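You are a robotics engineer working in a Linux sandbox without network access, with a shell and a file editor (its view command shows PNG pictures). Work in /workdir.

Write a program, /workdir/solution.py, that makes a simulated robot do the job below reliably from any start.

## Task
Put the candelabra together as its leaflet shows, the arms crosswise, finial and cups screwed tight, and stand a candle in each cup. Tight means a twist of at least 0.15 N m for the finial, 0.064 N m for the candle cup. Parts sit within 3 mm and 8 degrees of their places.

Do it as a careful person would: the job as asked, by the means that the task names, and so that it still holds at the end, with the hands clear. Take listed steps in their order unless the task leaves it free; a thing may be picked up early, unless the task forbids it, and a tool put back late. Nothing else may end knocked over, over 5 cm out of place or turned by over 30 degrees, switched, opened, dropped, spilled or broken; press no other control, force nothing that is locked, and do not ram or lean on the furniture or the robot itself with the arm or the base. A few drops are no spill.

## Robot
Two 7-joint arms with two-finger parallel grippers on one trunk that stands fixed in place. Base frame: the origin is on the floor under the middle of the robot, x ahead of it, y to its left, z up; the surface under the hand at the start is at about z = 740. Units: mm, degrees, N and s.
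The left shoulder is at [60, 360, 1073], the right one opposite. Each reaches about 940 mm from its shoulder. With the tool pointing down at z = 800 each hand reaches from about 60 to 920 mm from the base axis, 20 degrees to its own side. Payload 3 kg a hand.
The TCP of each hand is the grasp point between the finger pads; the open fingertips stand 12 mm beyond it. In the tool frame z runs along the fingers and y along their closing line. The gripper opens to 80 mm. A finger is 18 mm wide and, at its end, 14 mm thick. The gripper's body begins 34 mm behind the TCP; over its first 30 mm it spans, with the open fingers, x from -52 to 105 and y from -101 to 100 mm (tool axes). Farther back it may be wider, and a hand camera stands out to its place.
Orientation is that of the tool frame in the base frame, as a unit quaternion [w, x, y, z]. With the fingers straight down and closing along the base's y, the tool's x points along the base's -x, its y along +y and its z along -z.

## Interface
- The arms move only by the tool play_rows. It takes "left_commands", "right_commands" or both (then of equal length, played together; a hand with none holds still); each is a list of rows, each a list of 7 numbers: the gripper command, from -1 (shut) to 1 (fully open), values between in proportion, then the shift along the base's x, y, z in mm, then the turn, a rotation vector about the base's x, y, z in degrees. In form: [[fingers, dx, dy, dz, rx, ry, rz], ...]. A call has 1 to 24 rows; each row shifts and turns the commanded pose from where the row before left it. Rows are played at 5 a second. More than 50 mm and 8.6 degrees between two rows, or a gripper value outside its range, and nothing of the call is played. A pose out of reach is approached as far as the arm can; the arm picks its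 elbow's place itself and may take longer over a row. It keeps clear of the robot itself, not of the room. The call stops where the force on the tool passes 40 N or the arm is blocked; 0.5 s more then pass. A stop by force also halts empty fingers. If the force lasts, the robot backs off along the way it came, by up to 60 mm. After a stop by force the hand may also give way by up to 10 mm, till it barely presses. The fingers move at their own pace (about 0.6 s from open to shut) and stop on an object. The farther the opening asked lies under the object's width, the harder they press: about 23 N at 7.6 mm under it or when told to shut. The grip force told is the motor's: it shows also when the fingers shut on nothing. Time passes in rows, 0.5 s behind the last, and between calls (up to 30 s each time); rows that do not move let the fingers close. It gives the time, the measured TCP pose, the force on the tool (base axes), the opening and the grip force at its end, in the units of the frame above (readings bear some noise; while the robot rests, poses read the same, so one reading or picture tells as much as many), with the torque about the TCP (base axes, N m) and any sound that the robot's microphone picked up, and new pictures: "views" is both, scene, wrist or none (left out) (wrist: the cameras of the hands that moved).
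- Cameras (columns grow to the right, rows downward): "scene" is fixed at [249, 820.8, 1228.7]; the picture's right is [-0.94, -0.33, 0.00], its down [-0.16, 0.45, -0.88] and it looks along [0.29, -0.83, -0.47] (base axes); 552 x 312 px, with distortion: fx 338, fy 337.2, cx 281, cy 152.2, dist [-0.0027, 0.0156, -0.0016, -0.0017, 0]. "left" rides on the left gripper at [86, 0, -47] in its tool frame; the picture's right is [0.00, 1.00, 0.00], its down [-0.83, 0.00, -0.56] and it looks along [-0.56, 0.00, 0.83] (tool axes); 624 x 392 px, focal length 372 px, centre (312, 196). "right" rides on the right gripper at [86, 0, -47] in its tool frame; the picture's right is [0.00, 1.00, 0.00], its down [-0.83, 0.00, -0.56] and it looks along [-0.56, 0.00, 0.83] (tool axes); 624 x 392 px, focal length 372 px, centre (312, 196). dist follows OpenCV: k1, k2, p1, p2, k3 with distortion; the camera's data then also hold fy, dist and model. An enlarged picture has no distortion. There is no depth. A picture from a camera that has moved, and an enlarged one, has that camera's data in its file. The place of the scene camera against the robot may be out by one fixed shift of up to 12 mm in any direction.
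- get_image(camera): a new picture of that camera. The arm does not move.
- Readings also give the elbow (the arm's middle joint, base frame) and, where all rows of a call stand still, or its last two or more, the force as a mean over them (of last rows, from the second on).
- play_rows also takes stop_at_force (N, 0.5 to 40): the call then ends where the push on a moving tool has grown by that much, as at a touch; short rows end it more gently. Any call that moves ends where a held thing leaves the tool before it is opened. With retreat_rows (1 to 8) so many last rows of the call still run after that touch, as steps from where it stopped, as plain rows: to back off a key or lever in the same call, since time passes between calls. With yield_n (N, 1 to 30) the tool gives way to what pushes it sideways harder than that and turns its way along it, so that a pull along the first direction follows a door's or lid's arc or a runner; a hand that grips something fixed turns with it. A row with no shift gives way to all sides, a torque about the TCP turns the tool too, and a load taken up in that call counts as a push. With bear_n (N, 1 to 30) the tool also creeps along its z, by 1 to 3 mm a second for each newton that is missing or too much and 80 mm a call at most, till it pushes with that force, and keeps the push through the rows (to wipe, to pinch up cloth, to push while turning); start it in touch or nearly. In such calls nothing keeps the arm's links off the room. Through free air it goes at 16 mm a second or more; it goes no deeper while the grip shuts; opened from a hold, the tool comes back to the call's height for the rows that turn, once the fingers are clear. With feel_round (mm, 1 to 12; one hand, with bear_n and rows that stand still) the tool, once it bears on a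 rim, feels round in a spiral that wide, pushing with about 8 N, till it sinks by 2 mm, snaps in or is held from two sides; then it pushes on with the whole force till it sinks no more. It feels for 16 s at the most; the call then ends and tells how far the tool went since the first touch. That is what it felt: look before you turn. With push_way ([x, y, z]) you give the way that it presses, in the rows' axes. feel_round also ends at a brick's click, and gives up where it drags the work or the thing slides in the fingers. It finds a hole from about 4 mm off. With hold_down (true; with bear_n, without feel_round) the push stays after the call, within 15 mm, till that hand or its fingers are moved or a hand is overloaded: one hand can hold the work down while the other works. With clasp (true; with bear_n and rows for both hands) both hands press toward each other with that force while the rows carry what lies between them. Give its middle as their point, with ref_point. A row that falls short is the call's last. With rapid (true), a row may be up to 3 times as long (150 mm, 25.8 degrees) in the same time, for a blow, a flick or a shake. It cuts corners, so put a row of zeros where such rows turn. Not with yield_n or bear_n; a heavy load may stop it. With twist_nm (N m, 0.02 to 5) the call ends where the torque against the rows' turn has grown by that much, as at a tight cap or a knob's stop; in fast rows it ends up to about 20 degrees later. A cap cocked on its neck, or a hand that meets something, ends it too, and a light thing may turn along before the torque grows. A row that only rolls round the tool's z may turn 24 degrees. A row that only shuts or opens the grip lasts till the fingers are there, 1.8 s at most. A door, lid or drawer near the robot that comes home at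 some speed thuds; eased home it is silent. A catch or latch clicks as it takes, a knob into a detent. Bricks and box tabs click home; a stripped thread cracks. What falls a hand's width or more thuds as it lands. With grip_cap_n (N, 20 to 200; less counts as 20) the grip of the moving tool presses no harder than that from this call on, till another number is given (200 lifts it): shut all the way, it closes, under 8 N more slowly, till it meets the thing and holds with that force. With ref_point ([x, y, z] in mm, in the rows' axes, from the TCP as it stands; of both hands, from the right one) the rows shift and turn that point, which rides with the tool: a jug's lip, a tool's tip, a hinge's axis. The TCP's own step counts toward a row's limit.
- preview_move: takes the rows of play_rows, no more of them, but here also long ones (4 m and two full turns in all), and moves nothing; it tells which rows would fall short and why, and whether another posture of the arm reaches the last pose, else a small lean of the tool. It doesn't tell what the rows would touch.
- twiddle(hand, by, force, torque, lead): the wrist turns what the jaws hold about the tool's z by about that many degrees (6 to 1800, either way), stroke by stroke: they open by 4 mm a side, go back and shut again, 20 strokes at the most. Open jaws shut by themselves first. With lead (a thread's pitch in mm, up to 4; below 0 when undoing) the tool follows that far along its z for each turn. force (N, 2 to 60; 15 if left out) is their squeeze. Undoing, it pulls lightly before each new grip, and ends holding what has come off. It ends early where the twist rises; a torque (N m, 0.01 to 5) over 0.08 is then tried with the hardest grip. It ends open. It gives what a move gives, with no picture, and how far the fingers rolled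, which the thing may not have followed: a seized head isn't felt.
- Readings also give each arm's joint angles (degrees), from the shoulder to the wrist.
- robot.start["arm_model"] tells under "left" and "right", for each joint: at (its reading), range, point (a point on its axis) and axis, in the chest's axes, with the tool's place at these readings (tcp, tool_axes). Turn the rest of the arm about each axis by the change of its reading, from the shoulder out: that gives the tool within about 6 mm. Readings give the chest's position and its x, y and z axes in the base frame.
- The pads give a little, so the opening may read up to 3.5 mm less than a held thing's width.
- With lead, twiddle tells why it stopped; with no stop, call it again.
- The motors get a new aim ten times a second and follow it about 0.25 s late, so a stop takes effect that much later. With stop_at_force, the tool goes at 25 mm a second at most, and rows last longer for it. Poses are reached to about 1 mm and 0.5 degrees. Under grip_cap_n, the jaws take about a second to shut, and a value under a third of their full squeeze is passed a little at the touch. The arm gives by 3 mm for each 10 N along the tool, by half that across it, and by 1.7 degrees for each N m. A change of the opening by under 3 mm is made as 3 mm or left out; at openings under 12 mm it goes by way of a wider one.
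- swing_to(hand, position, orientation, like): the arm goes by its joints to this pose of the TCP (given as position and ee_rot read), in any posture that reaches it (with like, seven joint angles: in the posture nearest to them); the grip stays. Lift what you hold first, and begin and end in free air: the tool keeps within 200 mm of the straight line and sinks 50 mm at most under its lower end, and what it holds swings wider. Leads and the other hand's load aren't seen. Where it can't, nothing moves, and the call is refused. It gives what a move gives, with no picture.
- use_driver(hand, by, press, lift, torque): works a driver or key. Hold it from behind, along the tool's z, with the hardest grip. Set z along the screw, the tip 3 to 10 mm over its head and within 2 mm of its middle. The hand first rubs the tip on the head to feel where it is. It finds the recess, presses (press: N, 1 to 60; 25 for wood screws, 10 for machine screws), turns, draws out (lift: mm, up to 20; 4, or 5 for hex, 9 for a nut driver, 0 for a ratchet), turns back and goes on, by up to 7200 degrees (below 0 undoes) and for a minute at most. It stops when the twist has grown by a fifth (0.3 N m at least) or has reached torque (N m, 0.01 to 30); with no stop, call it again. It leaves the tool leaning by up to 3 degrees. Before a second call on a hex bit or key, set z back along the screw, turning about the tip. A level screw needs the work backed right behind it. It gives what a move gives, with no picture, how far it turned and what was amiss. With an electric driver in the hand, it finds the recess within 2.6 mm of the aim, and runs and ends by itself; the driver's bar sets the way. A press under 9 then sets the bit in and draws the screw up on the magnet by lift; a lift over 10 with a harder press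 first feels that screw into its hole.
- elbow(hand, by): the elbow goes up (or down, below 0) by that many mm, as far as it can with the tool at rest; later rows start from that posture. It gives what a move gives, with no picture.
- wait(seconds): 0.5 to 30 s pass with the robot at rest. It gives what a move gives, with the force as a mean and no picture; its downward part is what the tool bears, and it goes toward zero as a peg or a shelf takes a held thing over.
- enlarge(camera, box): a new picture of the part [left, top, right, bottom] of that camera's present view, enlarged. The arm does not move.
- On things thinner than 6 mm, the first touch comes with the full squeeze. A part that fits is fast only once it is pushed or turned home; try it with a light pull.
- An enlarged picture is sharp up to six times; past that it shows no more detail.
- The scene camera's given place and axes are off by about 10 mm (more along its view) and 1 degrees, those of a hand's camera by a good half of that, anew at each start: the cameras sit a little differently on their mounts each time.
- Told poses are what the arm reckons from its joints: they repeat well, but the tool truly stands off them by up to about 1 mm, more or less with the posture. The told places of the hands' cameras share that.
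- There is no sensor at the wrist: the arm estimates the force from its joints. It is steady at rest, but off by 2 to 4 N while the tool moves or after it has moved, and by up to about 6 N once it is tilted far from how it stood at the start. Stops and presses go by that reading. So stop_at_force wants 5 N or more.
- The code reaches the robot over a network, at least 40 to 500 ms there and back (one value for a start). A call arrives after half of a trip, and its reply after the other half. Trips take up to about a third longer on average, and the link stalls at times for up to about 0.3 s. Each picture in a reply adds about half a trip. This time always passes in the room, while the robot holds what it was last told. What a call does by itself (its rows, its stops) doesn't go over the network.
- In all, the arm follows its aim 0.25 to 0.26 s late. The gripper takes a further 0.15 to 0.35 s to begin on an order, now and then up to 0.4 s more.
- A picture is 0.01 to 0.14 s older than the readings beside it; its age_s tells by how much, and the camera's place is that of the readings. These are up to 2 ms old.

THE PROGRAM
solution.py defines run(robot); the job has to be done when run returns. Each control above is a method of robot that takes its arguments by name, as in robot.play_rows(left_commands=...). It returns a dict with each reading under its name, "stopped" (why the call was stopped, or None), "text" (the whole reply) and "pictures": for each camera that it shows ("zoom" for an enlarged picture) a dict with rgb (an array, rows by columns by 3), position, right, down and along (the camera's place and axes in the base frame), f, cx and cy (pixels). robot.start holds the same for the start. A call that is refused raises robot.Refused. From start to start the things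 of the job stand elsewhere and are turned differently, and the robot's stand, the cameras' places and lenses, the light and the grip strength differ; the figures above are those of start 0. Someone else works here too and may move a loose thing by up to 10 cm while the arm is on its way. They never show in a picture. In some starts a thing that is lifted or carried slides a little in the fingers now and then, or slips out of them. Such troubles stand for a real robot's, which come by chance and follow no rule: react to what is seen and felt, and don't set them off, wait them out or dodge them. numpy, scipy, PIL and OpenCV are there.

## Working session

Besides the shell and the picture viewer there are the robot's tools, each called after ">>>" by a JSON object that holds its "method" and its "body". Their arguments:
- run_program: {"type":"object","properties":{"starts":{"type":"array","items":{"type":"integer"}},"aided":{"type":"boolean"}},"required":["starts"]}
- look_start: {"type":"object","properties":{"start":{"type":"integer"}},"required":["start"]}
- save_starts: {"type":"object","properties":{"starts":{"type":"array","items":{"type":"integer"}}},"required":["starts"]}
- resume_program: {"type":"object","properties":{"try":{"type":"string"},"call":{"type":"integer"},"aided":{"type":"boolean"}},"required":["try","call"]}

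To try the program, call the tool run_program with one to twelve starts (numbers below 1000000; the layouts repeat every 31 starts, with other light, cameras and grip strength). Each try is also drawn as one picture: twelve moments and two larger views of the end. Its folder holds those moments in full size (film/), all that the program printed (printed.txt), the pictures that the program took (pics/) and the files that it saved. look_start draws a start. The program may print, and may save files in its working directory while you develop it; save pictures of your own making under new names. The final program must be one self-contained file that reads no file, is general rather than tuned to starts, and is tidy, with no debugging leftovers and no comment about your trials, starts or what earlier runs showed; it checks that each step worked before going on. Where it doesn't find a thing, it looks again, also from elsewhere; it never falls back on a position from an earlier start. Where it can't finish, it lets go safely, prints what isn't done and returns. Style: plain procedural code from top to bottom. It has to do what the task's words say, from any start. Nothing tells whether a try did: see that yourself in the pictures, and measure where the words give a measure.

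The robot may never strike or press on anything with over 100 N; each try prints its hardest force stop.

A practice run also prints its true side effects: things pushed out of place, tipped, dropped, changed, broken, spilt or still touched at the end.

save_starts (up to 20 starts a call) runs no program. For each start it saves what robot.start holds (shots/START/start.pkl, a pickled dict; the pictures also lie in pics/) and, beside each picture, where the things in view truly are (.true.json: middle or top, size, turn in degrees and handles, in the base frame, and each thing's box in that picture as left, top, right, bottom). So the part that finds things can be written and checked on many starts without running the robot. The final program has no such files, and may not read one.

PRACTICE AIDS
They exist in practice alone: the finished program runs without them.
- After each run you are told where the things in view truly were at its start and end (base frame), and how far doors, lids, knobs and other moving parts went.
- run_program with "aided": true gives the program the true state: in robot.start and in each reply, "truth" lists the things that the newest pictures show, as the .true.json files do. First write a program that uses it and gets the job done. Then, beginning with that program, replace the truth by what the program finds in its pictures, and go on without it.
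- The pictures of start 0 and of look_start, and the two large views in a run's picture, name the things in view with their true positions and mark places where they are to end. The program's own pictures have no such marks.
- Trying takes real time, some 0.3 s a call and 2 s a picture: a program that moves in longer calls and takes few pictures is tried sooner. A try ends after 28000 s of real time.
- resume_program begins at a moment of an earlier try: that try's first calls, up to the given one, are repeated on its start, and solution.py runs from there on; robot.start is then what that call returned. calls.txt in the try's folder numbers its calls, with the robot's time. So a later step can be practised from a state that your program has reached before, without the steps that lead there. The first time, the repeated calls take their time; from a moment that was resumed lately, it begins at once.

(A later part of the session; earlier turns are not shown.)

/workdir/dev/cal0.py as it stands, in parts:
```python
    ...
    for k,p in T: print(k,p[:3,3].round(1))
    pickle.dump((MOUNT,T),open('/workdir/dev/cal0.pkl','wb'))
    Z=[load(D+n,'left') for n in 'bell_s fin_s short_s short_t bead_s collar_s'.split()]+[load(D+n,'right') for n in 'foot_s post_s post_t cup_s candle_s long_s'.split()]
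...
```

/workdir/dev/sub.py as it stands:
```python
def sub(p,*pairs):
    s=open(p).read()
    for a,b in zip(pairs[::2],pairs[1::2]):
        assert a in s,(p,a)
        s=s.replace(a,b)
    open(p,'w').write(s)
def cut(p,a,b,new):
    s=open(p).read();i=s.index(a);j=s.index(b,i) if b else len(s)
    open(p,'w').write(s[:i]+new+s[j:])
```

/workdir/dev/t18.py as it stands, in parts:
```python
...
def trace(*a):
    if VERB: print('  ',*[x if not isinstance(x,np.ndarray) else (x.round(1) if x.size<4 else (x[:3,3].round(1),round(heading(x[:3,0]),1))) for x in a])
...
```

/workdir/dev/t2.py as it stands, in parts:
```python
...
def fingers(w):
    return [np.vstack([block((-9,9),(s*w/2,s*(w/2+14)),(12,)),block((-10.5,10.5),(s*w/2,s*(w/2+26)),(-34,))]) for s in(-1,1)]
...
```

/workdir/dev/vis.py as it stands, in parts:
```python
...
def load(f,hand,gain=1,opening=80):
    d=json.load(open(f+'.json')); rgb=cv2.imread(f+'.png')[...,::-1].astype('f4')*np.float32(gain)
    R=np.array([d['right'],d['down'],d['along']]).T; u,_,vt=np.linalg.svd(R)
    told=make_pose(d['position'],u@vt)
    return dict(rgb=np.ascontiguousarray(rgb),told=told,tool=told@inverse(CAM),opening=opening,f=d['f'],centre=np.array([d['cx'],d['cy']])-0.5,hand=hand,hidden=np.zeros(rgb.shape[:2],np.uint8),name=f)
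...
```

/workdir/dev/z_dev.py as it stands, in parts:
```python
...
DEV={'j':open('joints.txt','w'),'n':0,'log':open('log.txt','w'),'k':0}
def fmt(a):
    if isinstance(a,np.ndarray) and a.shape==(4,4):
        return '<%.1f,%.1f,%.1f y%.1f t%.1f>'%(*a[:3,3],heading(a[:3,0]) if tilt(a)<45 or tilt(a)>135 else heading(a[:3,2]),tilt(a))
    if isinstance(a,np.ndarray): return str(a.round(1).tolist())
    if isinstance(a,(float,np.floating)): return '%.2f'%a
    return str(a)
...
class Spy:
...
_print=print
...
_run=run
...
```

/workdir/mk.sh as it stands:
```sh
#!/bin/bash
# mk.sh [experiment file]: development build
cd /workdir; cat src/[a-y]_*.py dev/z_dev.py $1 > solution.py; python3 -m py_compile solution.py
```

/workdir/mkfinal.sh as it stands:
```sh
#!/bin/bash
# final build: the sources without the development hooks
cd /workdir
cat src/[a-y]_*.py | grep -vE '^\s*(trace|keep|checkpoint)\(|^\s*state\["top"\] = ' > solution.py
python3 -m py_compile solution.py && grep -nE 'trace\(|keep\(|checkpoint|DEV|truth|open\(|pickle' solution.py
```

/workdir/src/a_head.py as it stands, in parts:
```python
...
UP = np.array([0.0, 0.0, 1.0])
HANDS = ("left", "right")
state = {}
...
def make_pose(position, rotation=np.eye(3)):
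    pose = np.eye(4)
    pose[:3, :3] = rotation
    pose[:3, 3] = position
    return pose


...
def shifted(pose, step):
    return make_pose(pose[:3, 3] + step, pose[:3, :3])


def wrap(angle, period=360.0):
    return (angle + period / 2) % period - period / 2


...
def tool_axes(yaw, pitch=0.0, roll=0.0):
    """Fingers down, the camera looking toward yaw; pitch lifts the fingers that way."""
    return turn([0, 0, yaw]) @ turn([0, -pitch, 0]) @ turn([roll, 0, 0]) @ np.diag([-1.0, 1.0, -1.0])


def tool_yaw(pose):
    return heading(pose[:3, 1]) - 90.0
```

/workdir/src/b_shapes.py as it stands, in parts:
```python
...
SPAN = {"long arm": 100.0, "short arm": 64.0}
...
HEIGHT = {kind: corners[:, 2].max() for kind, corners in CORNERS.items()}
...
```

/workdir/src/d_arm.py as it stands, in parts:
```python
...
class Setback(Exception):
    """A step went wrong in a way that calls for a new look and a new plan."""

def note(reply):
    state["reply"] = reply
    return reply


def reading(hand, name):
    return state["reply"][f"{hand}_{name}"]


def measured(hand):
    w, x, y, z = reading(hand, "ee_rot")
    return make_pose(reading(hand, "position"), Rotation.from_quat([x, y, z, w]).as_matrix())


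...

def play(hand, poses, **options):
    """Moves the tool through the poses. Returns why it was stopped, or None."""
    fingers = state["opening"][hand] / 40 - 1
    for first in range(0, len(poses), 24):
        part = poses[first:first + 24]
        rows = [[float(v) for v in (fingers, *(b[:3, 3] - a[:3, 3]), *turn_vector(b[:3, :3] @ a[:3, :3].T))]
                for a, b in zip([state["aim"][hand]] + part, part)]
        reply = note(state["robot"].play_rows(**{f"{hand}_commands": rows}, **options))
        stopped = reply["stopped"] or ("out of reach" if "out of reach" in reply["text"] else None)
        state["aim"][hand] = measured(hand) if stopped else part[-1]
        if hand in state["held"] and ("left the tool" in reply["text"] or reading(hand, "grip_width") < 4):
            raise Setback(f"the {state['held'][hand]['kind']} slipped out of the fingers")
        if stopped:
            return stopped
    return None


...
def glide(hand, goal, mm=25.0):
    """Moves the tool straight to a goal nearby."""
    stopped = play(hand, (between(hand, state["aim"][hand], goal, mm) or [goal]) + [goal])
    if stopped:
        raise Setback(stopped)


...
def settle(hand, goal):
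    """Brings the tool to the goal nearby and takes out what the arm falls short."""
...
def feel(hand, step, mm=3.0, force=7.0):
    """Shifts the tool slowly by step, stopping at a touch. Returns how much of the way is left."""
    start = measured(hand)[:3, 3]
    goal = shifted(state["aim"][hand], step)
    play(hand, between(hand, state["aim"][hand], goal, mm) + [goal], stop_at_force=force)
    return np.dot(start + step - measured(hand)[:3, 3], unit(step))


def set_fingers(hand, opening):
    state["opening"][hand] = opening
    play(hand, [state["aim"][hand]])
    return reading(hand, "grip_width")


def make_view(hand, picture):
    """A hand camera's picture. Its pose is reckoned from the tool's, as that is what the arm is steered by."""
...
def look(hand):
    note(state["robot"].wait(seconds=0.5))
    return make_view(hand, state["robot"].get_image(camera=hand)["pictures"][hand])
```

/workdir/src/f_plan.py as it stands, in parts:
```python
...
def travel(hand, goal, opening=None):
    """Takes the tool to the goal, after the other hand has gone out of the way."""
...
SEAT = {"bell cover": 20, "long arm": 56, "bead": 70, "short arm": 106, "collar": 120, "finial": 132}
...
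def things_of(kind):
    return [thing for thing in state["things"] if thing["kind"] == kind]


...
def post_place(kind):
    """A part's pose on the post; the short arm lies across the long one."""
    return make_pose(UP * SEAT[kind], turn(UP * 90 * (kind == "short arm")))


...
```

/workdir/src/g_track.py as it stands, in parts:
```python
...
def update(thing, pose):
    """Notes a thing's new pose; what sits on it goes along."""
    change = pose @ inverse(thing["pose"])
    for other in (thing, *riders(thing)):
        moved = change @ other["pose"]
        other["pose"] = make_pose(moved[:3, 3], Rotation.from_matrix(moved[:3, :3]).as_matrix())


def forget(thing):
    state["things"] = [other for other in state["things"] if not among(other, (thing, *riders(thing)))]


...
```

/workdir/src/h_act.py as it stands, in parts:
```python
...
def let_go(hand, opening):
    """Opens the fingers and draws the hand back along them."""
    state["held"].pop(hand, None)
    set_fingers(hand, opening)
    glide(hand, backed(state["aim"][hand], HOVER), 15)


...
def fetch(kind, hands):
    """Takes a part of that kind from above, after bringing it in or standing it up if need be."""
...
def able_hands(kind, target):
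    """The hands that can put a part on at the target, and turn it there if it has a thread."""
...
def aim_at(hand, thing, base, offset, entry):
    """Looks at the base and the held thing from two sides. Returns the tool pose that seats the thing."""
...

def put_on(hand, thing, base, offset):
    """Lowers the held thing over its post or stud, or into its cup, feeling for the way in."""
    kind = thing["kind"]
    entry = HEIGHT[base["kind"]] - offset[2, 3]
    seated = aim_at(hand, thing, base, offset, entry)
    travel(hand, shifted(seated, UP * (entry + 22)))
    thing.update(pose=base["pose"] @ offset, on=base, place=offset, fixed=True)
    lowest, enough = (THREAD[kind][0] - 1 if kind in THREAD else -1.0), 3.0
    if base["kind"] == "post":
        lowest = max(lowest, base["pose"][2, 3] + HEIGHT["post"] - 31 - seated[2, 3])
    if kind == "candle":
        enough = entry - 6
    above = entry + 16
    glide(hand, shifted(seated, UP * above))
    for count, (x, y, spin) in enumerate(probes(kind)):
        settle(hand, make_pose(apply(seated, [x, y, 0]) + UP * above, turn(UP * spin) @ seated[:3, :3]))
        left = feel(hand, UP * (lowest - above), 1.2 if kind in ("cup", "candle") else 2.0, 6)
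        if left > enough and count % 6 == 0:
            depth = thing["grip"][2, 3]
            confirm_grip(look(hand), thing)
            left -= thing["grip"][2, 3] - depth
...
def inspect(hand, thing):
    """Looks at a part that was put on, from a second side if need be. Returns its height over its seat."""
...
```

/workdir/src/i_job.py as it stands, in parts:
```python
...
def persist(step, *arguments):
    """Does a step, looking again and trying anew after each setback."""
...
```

```bash
cd /workdir && sed -n 804,817p runs/043_start150/calls.txt | tr '\n' ';'; cat > dev/e20.py <<'E'
def experiment(robot):
    state.update(robot=robot,reply=robot.start,held={},opening={'right':60},aim={})
    state['aim']['right']=measured('right')
    def show(r):
        _print(fmt(measured('right')[:3,3]),reading('right','grip_width'),[(t['centre'],t['tilt']) for t in r.get('truth',[]) if t['centre'][0]>900 and 'votive' in t['name']])
    show(robot.get_image(camera='right'))
E
./mk.sh dev/e20.py
```

```text
804 1832.7 s get_image;805 1834.2 s play_rows;806 1835.4 s play_rows;807 1836.5 s play_rows;808 1840.1 s play_rows;809 1841.8 s play_rows;810 1843.2 s play_rows;811 1846.6 s play_rows;812 1849.5 s play_rows;813 1850.8 s swing_to;814 1852.1 s swing_to;815 1854.1 s play_rows;816 1855.3 s wait;817 1855.6 s get_image;
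```

>>> {"method": "resume_program", "body": {"try": "043_start150", "call": 808, "aided": true}}

```text
start 150: the program ran to its end; ended at 1841 s after 1 calls; force stops 0; side effects: none; picture: runs/044_start150/film.png
truly, at the start (base frame, mm): candelabra foot middle [725.0, -40.0, 813.0], turned -90.0 degrees; bell cover middle [607.0, 321.0, 758.0], turned -30.0 degrees; long arm middle [743.0, 220.0, 752.0], turned 178.0 degrees; black bead middle [431.0, 103.0, 758.0], turned -135.0 degrees; short arm middle [730.0, 143.0, 751.0], turned 173.0 degrees; collar middle [560.0, 171.0, 746.0], turned 50.0 degrees; votive candle middle [802.0, -271.0, 763.0], turned -131.0 degrees; votive candle middle [567.0, -282.0, 763.0], turned 59.0 degrees; votive candle middle [956.0, -322.0, 763.0], turned 158.0 degrees; votive candle middle [595.0, -47.0, 763.0], turned -112.0 degrees; finial middle [792.0, 355.0, 753.0], turned -127.0 degrees; candle cup middle [730.0, -316.0, 759.0], turned 49.0 degrees; candle cup middle [775.0, -166.0, 759.0], turned -168.0 degrees; candle cup middle [551.0, -116.0, 759.0], turned 99.0 degrees; candle cup middle [840.0, 27.0, 759.0], turned 159.0 degrees
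truly, at the end (base frame, mm): candelabra foot middle [610.0, -31.0, 812.0], turned -92.0 degrees; bell cover middle [610.0, -31.0, 778.0], turned -20.0 degrees; long arm middle [610.0, -30.0, 808.0], turned 178.0 degrees; black bead middle [611.0, -30.0, 828.0], turned -138.0 degrees; short arm middle [610.0, -31.0, 857.0], turned 88.0 degrees; collar middle [609.0, -31.0, 866.0], turned 49.0 degrees; votive candle middle [612.0, 34.0, 899.0], turned 166.0 degrees; votive candle middle [509.0, -27.0, 850.0], turned -122.0 degrees; votive candle middle [1026.0, -307.0, 763.0], turned 161.0 degrees; votive candle middle [711.0, -33.0, 850.0], turned -25.0 degrees; finial middle [610.0, -31.0, 896.0], turned -69.0 degrees; candle cup middle [612.0, 33.0, 879.0], turned -13.0 degrees; candle cup middle [510.0, -27.0, 830.0], turned 18.0 degrees; candle cup middle [710.0, -34.0, 830.0], turned -173.0 degrees; candle cup middle [607.0, -95.0, 879.0], turned -107.0 degrees; candelabra leaflet middle [996.0, -29.0, 873.0], turned -90.0 degrees
[949.9, -322.7, 777.5] 60.0 [([1026.0, -307.0, 763.0], 0)]
```

```bash
cd /workdir && cat > /tmp/e.py <<'E'
import sys;sys.path.insert(0,'/workdir/dev')
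from sub import sub
import glob
p=[f for f in glob.glob('/workdir/src/*.py') if 'def play(' in open(f).read()][0]
sub(p,'''        if hand in state["held"] and ("left the tool" in reply["text"] or reading(hand, "grip_width") < 4):
            raise Setback(f"the {state['held'][hand]['kind']} slipped out of the fingers")
''','''        if hand in state["held"] and ("left the tool" in reply["text"] or empty(hand)):
            raise Setback(f"the {state['held'][hand]['kind']} slipped out of the fingers")
''','''def play(hand''','''def empty(hand):
    """Whether the fingers have lost what they held. They may have shut on the post or a stud instead."""
    return reading(hand, "grip_width") < (4 if state["held"][hand]["kind"] == "post" else 15)


def play(hand''')
E
python3 /tmp/e.py; cat > dev/e21.py <<'E'
def experiment(robot):
    S,_=pickle.load(open('/workdir/runs/036_start107/aim_182.pkl','rb'))
    state.update(S);state.update(robot=Spy(robot),reply=robot.start);DEV['cap']=9000
    hand='left';state['aim'][hand]=measured(hand);state['held'].clear()
    c=np.array([486.4,-19.4,0]);R=tool_axes(-15.5);from PIL import Image;ims=[]
    for d,z in (((1.2,0),889),((0,1.3),903),((-1.2,1.0),912),((0.,-1.5),915),((1.5,1.5),895),((-1,0),915)):
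        settle(hand,make_pose(c+[*d,z],R));set_fingers(hand,50)
        glide(hand,make_pose(c+[0,0,960],R));v=look(hand)
        t=[t for t in DEV['truth'] if 'long' in t['name']][0];_print(d,z,t['centre'],t['yaw'],t['tilt'],t['foot_top_z'])
        if t['centre'][2]<790: break
        z=max(t['centre'][2]+2,812);R2=tool_axes(wrap(t['yaw']+15.5,180)-15.5)
        glide(hand,make_pose(c+[0,0,950],R2));feel(hand,UP*(z-950),5);_print('  w',set_fingers(hand,0))
        glide(hand,make_pose(c+[0,0,925],R2));glide(hand,make_pose(c+[0,0,925],R))
E
./mk.sh dev/e21.py
```

```text
(no output)
```

>>> {"method": "resume_program", "body": {"try": "036_start107", "call": 185, "aided": true}}

```text
start 107: the program ran to its end; ended at 403 s after 70 calls; force stops 2, the hardest at 40 N; side effects: cb foot is still touched; picture: runs/045_start107/film.png
truly, at the start (base frame, mm): candelabra foot middle [486.0, -19.0, 813.0], turned 75.0 degrees; bell cover middle [693.0, 19.0, 758.0], turned 73.0 degrees; long arm middle [773.0, 213.0, 752.0], turned -85.0 degrees; black bead middle [773.0, -56.0, 758.0], turned 31.0 degrees; short arm middle [685.0, 239.0, 751.0], turned -79.0 degrees; collar middle [593.0, 152.0, 746.0], turned 45.0 degrees; votive candle middle [536.0, -323.0, 763.0], turned 174.0 degrees; votive candle middle [795.0, -171.0, 763.0], turned 169.0 degrees; votive candle middle [732.0, -184.0, 763.0], turned 64.0 degrees; votive candle middle [710.0, -284.0, 763.0], turned -89.0 degrees; finial middle [430.0, 293.0, 753.0], turned 135.0 degrees; candle cup middle [527.0, -175.0, 759.0], turned -100.0 degrees; candle cup middle [654.0, -148.0, 759.0], turned -59.0 degrees; candle cup middle [636.0, -72.0, 759.0], turned 100.0 degrees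; candle cup middle [677.0, -456.0, 759.0], turned 180.0 degrees
truly, at the end (base frame, mm): candelabra foot middle [485.0, -19.0, 886.0], turned 75.0 degrees; bell cover middle [484.0, -18.0, 852.0], turned 72.0 degrees; long arm middle [485.0, -19.0, 882.0], turned -15.0 degrees; black bead middle [773.0, -56.0, 758.0], turned 31.0 degrees; short arm middle [685.0, 239.0, 751.0], turned -79.0 degrees; collar middle [593.0, 152.0, 746.0], turned 45.0 degrees; votive candle middle [536.0, -323.0, 763.0], turned 174.0 degrees; votive candle middle [795.0, -171.0, 763.0], turned 169.0 degrees; votive candle middle [732.0, -184.0, 763.0], turned 64.0 degrees; votive candle middle [710.0, -284.0, 763.0], turned -89.0 degrees; finial middle [430.0, 293.0, 753.0], turned 135.0 degrees; candle cup middle [527.0, -175.0, 759.0], turned -100.0 degrees; candle cup middle [654.0, -148.0, 759.0], turned -59.0 degrees; candle cup middle [700.0, -80.0, 759.0], turned 100.0 degrees; candle cup middle [677.0, -456.0, 759.0], turned 180.0 degrees; candelabra leaflet middle [930.0, -40.0, 873.0], turned -89.0 degrees
(1.2, 0) 889 [486.0, -19.0, 808.0] -15.0 0 [796.0, 820.0]
  w 10.0
(0, 1.3) 903 [486.0, -17.0, 808.0] -15.0 0 [796.0, 820.0]
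  w 10.0
(-1.2, 1.0) 912 [485.0, -18.0, 808.0] -15.0 0 [796.0, 820.0]
  w 10.0
(0.0, -1.5) 915 [484.0, -20.0, 808.0] -15.0 0 [796.0, 820.0]
  w 10.0
(1.5, 1.5) 895 [486.0, -17.0, 808.0] -15.0 0 [796.0, 820.0]
  w 10.0
(-1, 0) 915 [486.0, -19.0, 808.0] -15.0 0 [796.0, 820.0]
  w 10.0
```

```bash
cd /workdir && awk '$1>=398 && $1<=404' runs/036_start107/joints.txt | cut -c1-70; cat > dev/e21.py <<'E'
def experiment(robot):
    S,_=pickle.load(open('/workdir/runs/036_start107/aim_398.pkl','rb'))
    state.update(S);state.update(robot=Spy(robot),reply=robot.start);DEV['cap']=9000
    hand=list(state['held'])[0];state['aim'][hand]=measured(hand);state['held'].clear()
    c=measured(hand)[:3,3]*[1,1,0];y0=tool_yaw(measured(hand));R=tool_axes(y0)
    for d,z,s in (((1.2,0),889,0),((0,1.3),903,0),((-1.2,1.0),912,0),((0.,-1.5),915,3),((1.8,1.8),889,0),((-2,0),915,-5),((0,2),889,6),((3,0),915,0),((0,-3.5),915,0)):
        settle(hand,make_pose(c+[*d,z],tool_axes(y0+s)));set_fingers(hand,50)
        glide(hand,make_pose(c+[0,0,960],R));v=look(hand)
        t=[t for t in DEV['truth'] if 'short' in t['name']][0];_print(d,z,s,t['centre'],t['yaw'],t['tilt'],t['foot_top_z'])
        if t['centre'][2]<830: break
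        z=t['centre'][2]+3;R2=tool_axes(wrap(t['yaw']-y0,180)+y0)
        glide(hand,make_pose(c+[0,0,950],R2));feel(hand,UP*(z-950),5);_print('  w',set_fingers(hand,0))
        if feel(hand,UP*(925-z),4,12)>3: break
        glide(hand,make_pose(c+[0,0,925],R))
E
./mk.sh dev/e21.py
```

```text
399 play_ l 600 [486.2, -19.5, 920.7] [-106.5, -0.1, -0.2] e [188, 258
400 play_ l 602 [486.0, -19.9, 915.1] [-106.5, -0.1, -0.2] e [190, 256
401 play_ l 603 [486.1, -20.0, 915.2] [-106.5, -0.1, -0.2] e [190, 256
402 play_ l 607 [486.3, -19.8, 883.5] [-106.5, -0.1, -0.2] e [204, 247
```

>>> {"method": "resume_program", "body": {"try": "036_start107", "call": 400, "aided": true}}

```text
start 107: the program ran to its end; ended at 605 s after 5 calls; force stops 0; side effects: none; picture: runs/046_start107/film.png
truly, at the start (base frame, mm): candelabra foot middle [486.0, -19.0, 813.0], turned 75.0 degrees; bell cover middle [693.0, 19.0, 758.0], turned 73.0 degrees; long arm middle [773.0, 213.0, 752.0], turned -85.0 degrees; black bead middle [773.0, -56.0, 758.0], turned 31.0 degrees; short arm middle [685.0, 239.0, 751.0], turned -79.0 degrees; collar middle [593.0, 152.0, 746.0], turned 45.0 degrees; votive candle middle [536.0, -323.0, 763.0], turned 174.0 degrees; votive candle middle [795.0, -171.0, 763.0], turned 169.0 degrees; votive candle middle [732.0, -184.0, 763.0], turned 64.0 degrees; votive candle middle [710.0, -284.0, 763.0], turned -89.0 degrees; finial middle [430.0, 293.0, 753.0], turned 135.0 degrees; candle cup middle [527.0, -175.0, 759.0], turned -100.0 degrees; candle cup middle [654.0, -148.0, 759.0], turned -59.0 degrees; candle cup middle [636.0, -72.0, 759.0], turned 100.0 degrees; candle cup middle [677.0, -456.0, 759.0], turned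 180.0 degrees
truly, at the end (base frame, mm): candelabra foot middle [486.0, -19.0, 813.0], turned 75.0 degrees; bell cover middle [486.0, -19.0, 778.0], turned 70.0 degrees; long arm middle [486.0, -20.0, 808.0], turned -16.0 degrees; black bead middle [648.0, 80.0, 758.0], turned -56.0 degrees; short arm middle [486.0, -19.0, 821.0], turned -107.0 degrees; collar middle [593.0, 152.0, 746.0], turned 45.0 degrees; votive candle middle [536.0, -323.0, 763.0], turned 174.0 degrees; votive candle middle [795.0, -171.0, 763.0], turned 169.0 degrees; votive candle middle [732.0, -184.0, 763.0], turned 64.0 degrees; votive candle middle [710.0, -284.0, 763.0], turned -89.0 degrees; finial middle [430.0, 293.0, 753.0], turned 135.0 degrees; candle cup middle [527.0, -175.0, 759.0], turned -100.0 degrees; candle cup middle [654.0, -148.0, 759.0], turned -59.0 degrees; candle cup middle [700.0, -80.0, 759.0], turned 100.0 degrees; candle cup middle [677.0, -456.0, 759.0], turned 180.0 degrees
(1.2, 0) 889 0 [486.0, -19.0, 821.0] -107.0 0 [810.0, 833.0]
```

```bash
cd /workdir && cat > dev/boot.py <<'E'
def boot(robot):
    state.clear()
    state.update(robot=Spy(robot), reply=robot.start, model=robot.start["arm_model"], things=[], held={}, gain={}, doubt=9.0,
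                 mount={}, failed=[], awkward=[], mirages=[], opening={hand: 80 for hand in HANDS})
    state["aim"] = {hand: measured(hand) for hand in HANDS}
    for hand in HANDS: make_view(hand, robot.start["pictures"][hand])
E
cat dev/boot.py > dev/e21.py; cat >> dev/e21.py <<'E'
def drops(kind,key,cases):
    post=things_of('post')[0];off=post_place(kind)
    hand,thing=fetch(kind,able_hands(kind,post['pose']@off));entry=HEIGHT['post']-off[2,3]
    seated=aim_at(hand,thing,post,off,entry);travel(hand,shifted(seated,UP*(entry+22)));state['held'].clear()
    c=seated[:3,3]*[1,1,0];y0=tool_yaw(seated);R=tool_axes(y0)
    for d,z,s in cases:
        settle(hand,make_pose(c+[*d,915],tool_axes(y0+s)));feel(hand,UP*(z-915),2,6);set_fingers(hand,55)
        glide(hand,make_pose(c+[0,0,960],R));v=look(hand)
        t=[t for t in DEV['truth'] if key in t['name']][0];_print(kind,d,z,s,t['centre'],t['yaw'],t['tilt'],t['foot_top_z'])
        if t['centre'][2]<830: return
        z=t['centre'][2]+(3 if kind in SPAN else 7.5);R2=tool_axes(wrap(t['yaw']-y0,180)+y0) if kind in SPAN else R
        glide(hand,make_pose(c+[0,0,950],R2));feel(hand,UP*(z-950),5);set_fingers(hand,0)
        if feel(hand,UP*(925-z),4,12)>3: _print('stuck');return
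        glide(hand,make_pose(c+[0,0,925],R))
    settle(hand,make_pose(c+[0,0,915],R));feel(hand,UP*-40,2,6);let_go(hand,55);thing.update(pose=post['pose']@off,on=post,place=off,fixed=True)
def experiment(robot):
    boot(robot);persist(survey);persist(begin);post=things_of('post')[0]
    for kind in list(SEAT)[:3]: persist(mount, kind, post, post_place(kind))
    C=(((1.2,0),889,0),((0,1.3),903,0),((-1.2,1.0),912,0),((0.,-1.5),914,3),((1.8,1.8),889,0),((-2,0),914,-5),((0,2),889,6),((3,0),914,0),((0,-3.5),914,0))
    drops('short arm','short',C);drops('collar','collar',C)
E
./mk.sh dev/e21.py
```

```text
(no output)
```

>>> {"method": "run_program", "body": {"starts": [107], "aided": true}}

```text
start 107: the program ran to its end; ended at 855 s after 520 calls; force stops 1, the hardest at 40 N; side effects: none; picture: runs/047_start107/film.png
truly, at the start (base frame, mm): candelabra foot middle [486.0, -19.0, 813.0], turned 75.0 degrees; bell cover middle [693.0, 19.0, 758.0], turned 73.0 degrees; long arm middle [773.0, 213.0, 752.0], turned -85.0 degrees; black bead middle [773.0, -56.0, 758.0], turned 31.0 degrees; short arm middle [685.0, 239.0, 751.0], turned -79.0 degrees; collar middle [593.0, 152.0, 746.0], turned 45.0 degrees; votive candle middle [536.0, -323.0, 763.0], turned 174.0 degrees; votive candle middle [795.0, -171.0, 763.0], turned 169.0 degrees; votive candle middle [732.0, -184.0, 763.0], turned 64.0 degrees; votive candle middle [710.0, -284.0, 763.0], turned -89.0 degrees; finial middle [430.0, 293.0, 753.0], turned 135.0 degrees; candle cup middle [527.0, -175.0, 759.0], turned -100.0 degrees; candle cup middle [654.0, -148.0, 759.0], turned -59.0 degrees; candle cup middle [636.0, -72.0, 759.0], turned 100.0 degrees;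 candle cup middle [677.0, -456.0, 759.0], turned 180.0 degrees
truly, at the end (base frame, mm): candelabra foot middle [486.0, -19.0, 812.0], turned 75.0 degrees; bell cover middle [486.0, -19.0, 778.0], turned 75.0 degrees; long arm middle [486.0, -20.0, 808.0], turned -14.0 degrees; black bead middle [487.0, -19.0, 828.0], turned 1.0 degrees; short arm middle [486.0, -19.0, 857.0], turned -105.0 degrees; collar middle [485.0, -19.0, 866.0], turned 26.0 degrees; votive candle middle [536.0, -323.0, 763.0], turned 174.0 degrees; votive candle middle [795.0, -171.0, 763.0], turned 169.0 degrees; votive candle middle [732.0, -184.0, 763.0], turned 64.0 degrees; votive candle middle [710.0, -284.0, 763.0], turned -89.0 degrees; finial middle [430.0, 293.0, 753.0], turned 135.0 degrees; candle cup middle [527.0, -175.0, 759.0], turned -100.0 degrees; candle cup middle [654.0, -148.0, 759.0], turned -59.0 degrees; candle cup middle [700.0, -80.0, 759.0], turned 130.0 degrees; candle cup middle [677.0, -456.0, 759.0], turned 180.0 degrees
short arm (1.2, 0) 889 0 [486.0, -19.0, 857.0] -108.0 0 [846.0, 869.0]
short arm (0, 1.3) 903 0 [486.0, -19.0, 857.0] -104.0 0 [846.0, 869.0]
short arm (-1.2, 1.0) 912 0 [486.0, -19.0, 857.0] -105.0 0 [846.0, 869.0]
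short arm (0.0, -1.5) 914 3 [486.0, -19.0, 857.0] -107.0 0 [846.0, 869.0]
short arm (1.8, 1.8) 889 0 [486.0, -19.0, 857.0] -106.0 0 [846.0, 869.0]
short arm (-2, 0) 914 -5 [486.0, -19.0, 857.0] -105.0 0 [846.0, 869.0]
short arm (0, 2) 889 6 [486.0, -19.0, 857.0] -105.0 0 [846.0, 869.0]
short arm (3, 0) 914 0 [486.0, -19.0, 857.0] -105.0 0 [846.0, 869.0]
short arm (0, -3.5) 914 0 [486.0, -19.0, 857.0] -105.0 0 [846.0, 869.0]
collar (1.2, 0) 889 0 [486.0, -19.0, 866.0] 35.0 0 [860.0, 872.0]
collar (0, 1.3) 903 0 [487.0, -19.0, 866.0] 19.0 0 [860.0, 872.0]
collar (-1.2, 1.0) 912 0 [486.0, -19.0, 866.0] 24.0 0 [860.0, 872.0]
collar (0.0, -1.5) 914 3 [487.0, -20.0, 866.0] 26.0 0 [860.0, 872.0]
collar (1.8, 1.8) 889 0 [486.0, -19.0, 866.0] 25.0 0 [860.0, 872.0]
collar (-2, 0) 914 -5 [486.0, -19.0, 866.0] 36.0 0 [860.0, 872.0]
collar (0, 2) 889 6 [486.0, -19.0, 866.0] 39.0 0 [860.0, 872.0]
collar (3, 0) 914 0 [487.0, -20.0, 866.0] 28.0 0 [860.0, 872.0]
collar (0, -3.5) 914 0 [487.0, -20.0, 866.0] 26.0 0 [860.0, 872.0]
```

```bash
cd /workdir && grep -h "seated" runs/03[678]_*/log.txt | awk '{k=$4; v=$NF; if(v!="None"){if(!(k in lo)||v<lo[k])lo[k]=v; if(v>hi[k])hi[k]=v}} END{for(k in lo)printf "%s %s..%s; ",k,lo[k],hi[k]}'; cat > /tmp/e.py <<'E'
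import sys;sys.path.insert(0,'/workdir/dev')
from sub import sub
import glob
p=[f for f in glob.glob('/workdir/src/*.py') if 'def play(' in open(f).read()][0]
sub(p,'''raise Setback(f"the {state['held'][hand]['kind']} slipped''','''raise Slip(f"the {state['held'][hand]['kind']} slipped''',
'''def note(reply):''','''class Slip(Setback):
    """A held thing has left the fingers."""


def note(reply):''')
sub('/workdir/src/h_act.py','''    """Lowers the held thing over its post or stud, or into its cup, feeling for the way in."""
''','''    """Lowers the held thing over its post or stud, or into its cup, feeling for the way in.

    A thing that slips out right above its place may fall into it, so it is looked for there first.
    """
''','''    seated = aim_at(hand, thing, base, offset, entry)
    travel(hand, shifted(seated, UP * (entry + 22)))
    thing.update(pose=base["pose"] @ offset, on=base, place=offset, fixed=True)
''','''    try:
        seated = aim_at(hand, thing, base, offset, entry)
        travel(hand, shifted(seated, UP * (entry + 22)))
    except Slip:
        if np.linalg.norm((measured(hand) - base["pose"] @ offset)[:2, 3]) < 40:
            attach(thing, base, offset)
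        raise
    attach(thing, base, offset)
''','''def put_on(''','''def attach(thing, base, offset):
    thing.update(pose=base["pose"] @ offset, on=base, place=offset, fixed=True)


def put_on(''')
E
python3 /tmp/e.py; cat dev/boot.py > dev/e22.py; cat >> dev/e22.py <<'E'
_mount,_aim,_travel=mount,aim_at,travel
SEEN=set();ARM={}
def mount(kind,base,offset):
    key=(kind,id(base),offset[0,3])
    if key not in SEEN:
        SEEN.add(key);ARM['drop']=kind in DROP
        for hand in HANDS:
            t={'kind':kind};attach(t,base,offset);state['things'].append(t)
            try: _print('PHANTOM',kind,hand,'accepted',inspect(hand,t),flush=True)
            except Setback as e: trace('phantom rejected',kind,e)
            forget(t)
    return _mount(kind,base,offset)
def aim_at(*a):
    r=_aim(*a);ARM['next']=ARM.pop('drop',False);return r
def travel(hand,goal,opening=None):
    _travel(hand,goal,opening)
    if ARM.pop('next',False):
        state['robot'].play_rows(**{hand+'_commands':[[0.4,0,0,0,0,0,0]]});play(hand,[state['aim'][hand]]);play(hand,[state['aim'][hand]])
DROP=set(SEAT)|{'candle','cup'}
def experiment(robot):
    DEV['cap']=7000;_run(Spy(robot))
E
./mk.sh dev/e22.py
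```

```text
finial -1.56..6.82; bell -1.76..1.52; short -0.98..0.84; long -0.40..1.50; candle 0.00..; bead 0.00..; cup -1.69..0.73; collar -0.75..1.19; 
```

>>> {"method": "run_program", "body": {"starts": [148,144,156], "aided": true}}

```text
start 148: the program ran to its end; ended at 2982 s after 1766 calls; force stops 0; side effects: none; picture: runs/048_start148/film.png
truly, at the start (base frame, mm): candelabra foot middle [479.0, -177.0, 813.0], turned -95.0 degrees; bell cover middle [466.0, 50.0, 758.0], turned -12.0 degrees; long arm middle [826.0, 220.0, 752.0], turned -91.0 degrees; black bead middle [831.0, -35.0, 758.0], turned -20.0 degrees; short arm middle [730.0, 194.0, 751.0], turned 66.0 degrees; collar middle [763.0, 355.0, 746.0], turned -44.0 degrees; votive candle middle [784.0, -321.0, 763.0], turned 52.0 degrees; votive candle middle [731.0, -143.0, 763.0], turned 105.0 degrees; votive candle middle [711.0, -219.0, 763.0], turned 4.0 degrees; votive candle middle [788.0, -529.0, 763.0], turned 107.0 degrees; finial middle [701.0, -37.0, 753.0], turned -16.0 degrees; candle cup middle [620.0, 75.0, 759.0], turned 113.0 degrees; candle cup middle [540.0, -44.0, 759.0], turned -87.0 degrees; candle cup middle [805.0, -392.0, 759.0], turned -37.0 degrees; candle cup middle [611.0, -227.0, 759.0], turned 58.0 degrees
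truly, at the end (base frame, mm): candelabra foot middle [490.0, -120.0, 812.0], turned -90.0 degrees; bell cover middle [490.0, -120.0, 778.0], turned -75.0 degrees; long arm middle [490.0, -120.0, 808.0], turned 180.0 degrees; black bead middle [490.0, -121.0, 828.0], turned -48.0 degrees; short arm middle [490.0, -120.0, 857.0], turned 89.0 degrees; collar middle [490.0, -120.0, 866.0], turned -43.0 degrees; votive candle middle [491.0, -57.0, 899.0], turned 127.0 degrees; votive candle middle [389.0, -120.0, 850.0], turned -46.0 degrees; votive candle middle [590.0, -121.0, 850.0], turned 43.0 degrees; votive candle middle [488.0, -185.0, 899.0], turned 54.0 degrees; finial middle [490.0, -120.0, 896.0], turned -154.0 degrees; candle cup middle [491.0, -56.0, 879.0], turned 112.0 degrees; candle cup middle [390.0, -120.0, 830.0], turned -1.0 degrees; candle cup middle [489.0, -184.0, 879.0], turned -86.0 degrees; candle cup middle [590.0, -121.0, 830.0], turned 97.0 degrees
setback: the fingers missed the bell cover
setback: the bell cover slipped out of the fingers
setback: the bell cover slipped out of the fingers
setback: the long arm slipped out of the fingers
setback: the bead slipped out of the fingers
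setback: the short arm slipped out of the fingers
setback: the collar slipped out of the fingers
setback: the finial slipped out of the fingers
setback: the finial slipped out of the fingers
setback: the cup slipped out of the fingers
setback: the cup slipped out of the fingers
setback: the cup slipped out of the fingers
setback: the cup slipped out of the fingers
setback: the candle slipped out of the fingers
setback: the candle slipped out of the fingers
setback: the candle slipped out of the fingers
setback: the candle slipped out of the fingers
the candelabra is complete

start 144: the program ran to its end; ended at 3702 s after 1981 calls; force stops 0; side effects: none; picture: runs/048_start144/film.png
truly, at the start (base frame, mm): candelabra foot middle [720.0, -70.0, 813.0], turned -109.0 degrees; bell cover middle [903.0, 253.0, 758.0], turned 38.0 degrees; long arm middle [741.0, 304.0, 752.0], turned 89.0 degrees; black bead middle [808.0, 81.0, 758.0], turned 35.0 degrees; short arm middle [659.0, 133.0, 751.0], turned -90.0 degrees; collar middle [739.0, 66.0, 746.0], turned 106.0 degrees; votive candle middle [805.0, -526.0, 763.0], turned 163.0 degrees; votive candle middle [472.0, -353.0, 763.0], turned 84.0 degrees; votive candle middle [626.0, -356.0, 763.0], turned 135.0 degrees; votive candle middle [425.0, -203.0, 763.0], turned 22.0 degrees; finial middle [487.0, 77.0, 753.0], turned 133.0 degrees; candle cup middle [735.0, -374.0, 759.0], turned -171.0 degrees; candle cup middle [523.0, -156.0, 759.0], turned -12.0 degrees; candle cup middle [808.0, -332.0, 759.0], turned 47.0 degrees; candle cup middle [508.0, -79.0, 759.0], turned 69.0 degrees; candelabra leaflet middle [955.0, -27.0, 873.0], turned -90.0 degrees
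truly, at the end (base frame, mm): candelabra foot middle [611.0, -30.0, 812.0], turned -94.0 degrees; bell cover middle [611.0, -30.0, 778.0], turned -11.0 degrees; long arm middle [611.0, -31.0, 808.0], turned -5.0 degrees; black bead middle [612.0, -30.0, 828.0], turned 2.0 degrees; short arm middle [611.0, -30.0, 857.0], turned -95.0 degrees; collar middle [612.0, -31.0, 866.0], turned 73.0 degrees; votive candle middle [605.0, -95.0, 899.0], turned -28.0 degrees; votive candle middle [617.0, 33.0, 899.0], turned 147.0 degrees; votive candle middle [512.0, -22.0, 850.0], turned -23.0 degrees; votive candle middle [710.0, -39.0, 850.0], turned 54.0 degrees; finial middle [611.0, -30.0, 896.0], turned 29.0 degrees; candle cup middle [605.0, -94.0, 879.0], turned 136.0 degrees; candle cup middle [711.0, -40.0, 830.0], turned 0.0 degrees; candle cup middle [616.0, 33.0, 879.0], turned 109.0 degrees; candle cup middle [512.0, -21.0, 830.0], turned -106.0 degrees
setback: the bell cover slipped out of the fingers
setback: the long arm slipped out of the fingers
setback: the bead slipped out of the fingers
setback: the short arm slipped out of the fingers
setback: the collar slipped out of the fingers
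setback: the finial slipped out of the fingers
setback: the cup slipped out of the fingers
setback: the cup slipped out of the fingers
setback: the cup slipped out of the fingers
setback: the cup slipped out of the fingers
setback: the candle slipped out of the fingers
setback: the candle slipped out of the fingers
setback: the candle slipped out of the fingers
setback: the candle slipped out of the fingers
the candelabra is complete

start 156: the program ran to its end; ended at 2749 s after 1560 calls; force stops 0; side effects: none; picture: runs/048_start156/film.png
truly, at the start (base frame, mm): candelabra foot middle [585.0, -59.0, 813.0], turned -85.0 degrees; bell cover middle [415.0, 210.0, 758.0], turned -14.0 degrees; long arm middle [770.0, 230.0, 752.0], turned -90.0 degrees; black bead middle [749.0, 428.0, 758.0], turned 143.0 degrees; short arm middle [632.0, 177.0, 751.0], turned 1.0 degrees; collar middle [724.0, -72.0, 746.0], turned -10.0 degrees; votive candle middle [765.0, -362.0, 763.0], turned 138.0 degrees; votive candle middle [717.0, -479.0, 763.0], turned -37.0 degrees; votive candle middle [628.0, -264.0, 763.0], turned -25.0 degrees; votive candle middle [783.0, -497.0, 763.0], turned 104.0 degrees; finial middle [624.0, 268.0, 753.0], turned -56.0 degrees; candle cup middle [609.0, -379.0, 759.0], turned 122.0 degrees; candle cup middle [645.0, -196.0, 759.0], turned 77.0 degrees; candle cup middle [791.0, -216.0, 759.0], turned 38.0 degrees; candle cup middle [733.0, -137.0, 759.0], turned -128.0 degrees; candelabra leaflet middle [913.0, 63.0, 873.0], turned -92.0 degrees
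truly, at the end (base frame, mm): candelabra foot middle [518.0, -61.0, 812.0], turned -93.0 degrees; bell cover middle [519.0, -61.0, 778.0], turned -21.0 degrees; long arm middle [518.0, -61.0, 808.0], turned 177.0 degrees; black bead middle [518.0, -62.0, 828.0], turned 141.0 degrees; short arm middle [518.0, -62.0, 857.0], turned 87.0 degrees; collar middle [518.0, -61.0, 866.0], turned -17.0 degrees; votive candle middle [418.0, -57.0, 850.0], turned -23.0 degrees; votive candle middle [522.0, 3.0, 899.0], turned 26.0 degrees; votive candle middle [619.0, -66.0, 850.0], turned 12.0 degrees; votive candle middle [515.0, -126.0, 899.0], turned -94.0 degrees; finial middle [518.0, -61.0, 896.0], turned -90.0 degrees; candle cup middle [515.0, -125.0, 879.0], turned 69.0 degrees; candle cup middle [618.0, -66.0, 830.0], turned 127.0 degrees; candle cup middle [522.0, 2.0, 879.0], turned 77.0 degrees; candle cup middle [419.0, -56.0, 830.0], turned 80.0 degrees
setback: the bell cover slipped out of the fingers
setback: the long arm slipped out of the fingers
setback: the bead slipped out of the fingers
setback: the short arm slipped out of the fingers
setback: the collar slipped out of the fingers
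setback: the finial slipped out of the fingers
setback: the cup slipped out of the fingers
setback: the cup slipped out of the fingers
setback: the cup slipped out of the fingers
setback: the cup slipped out of the fingers
setback: the candle slipped out of the fingers
setback: the candle slipped out of the fingers
setback: the candle slipped out of the fingers
setback: the candle slipped out of the fingers
the candelabra is complete
```

```bash
cd /workdir && ./mkfinal.sh; awk 'length>120' solution.py | wc -l; diff runs/043_start143/solution.py solution.py; for s in 148 144 156; do echo "$s accepted: $(grep -c PHANTOM runs/048_start$s/printed.txt) rejected: $(grep -c 'phantom rejected' runs/048_start$s/log.txt)"; grep 'phantom rejected' runs/048_start$s/log.txt | grep -vc "is not in its place"; done
```

```text
0
445a446,449
> class Slip(Setback):
>     """A held thing has left the fingers."""
> 
> 
525a530,534
> def empty(hand):
>     """Whether the fingers have lost what they held. They may have shut on the post or a stud instead."""
>     return reading(hand, "grip_width") < (4 if state["held"][hand]["kind"] == "post" else 15)
> 
> 
536,537c545,546
<         if hand in state["held"] and ("left the tool" in reply["text"] or reading(hand, "grip_width") < 4):
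<             raise Setback(f"the {state['held'][hand]['kind']} slipped out of the fingers")
---
>         if hand in state["held"] and ("left the tool" in reply["text"] or empty(hand)):
>             raise Slip(f"the {state['held'][hand]['kind']} slipped out of the fingers")
1750a1760,1763
> def attach(thing, base, offset):
>     thing.update(pose=base["pose"] @ offset, on=base, place=offset, fixed=True)
> 
> 
1752c1765,1768
<     """Lowers the held thing over its post or stud, or into its cup, feeling for the way in."""
---
>     """Lowers the held thing over its post or stud, or into its cup, feeling for the way in.
> 
>     A thing that slips out right above its place may fall into it, so it is looked for there first.
>     """
1755,1757c1771,1778
<     seated = aim_at(hand, thing, base, offset, entry)
<     travel(hand, shifted(seated, UP * (entry + 22)))
<     thing.update(pose=base["pose"] @ offset, on=base, place=offset, fixed=True)
---
>     try:
>         seated = aim_at(hand, thing, base, offset, entry)
>         travel(hand, shifted(seated, UP * (entry + 22)))
>     except Slip:
>         if np.linalg.norm((measured(hand) - base["pose"] @ offset)[:2, 3]) < 40:
>             attach(thing, base, offset)
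>         raise
>     attach(thing, base, offset)
148 accepted: 0 rejected: 28
0
144 accepted: 0 rejected: 28
0
156 accepted: 0 rejected: 28
0
```

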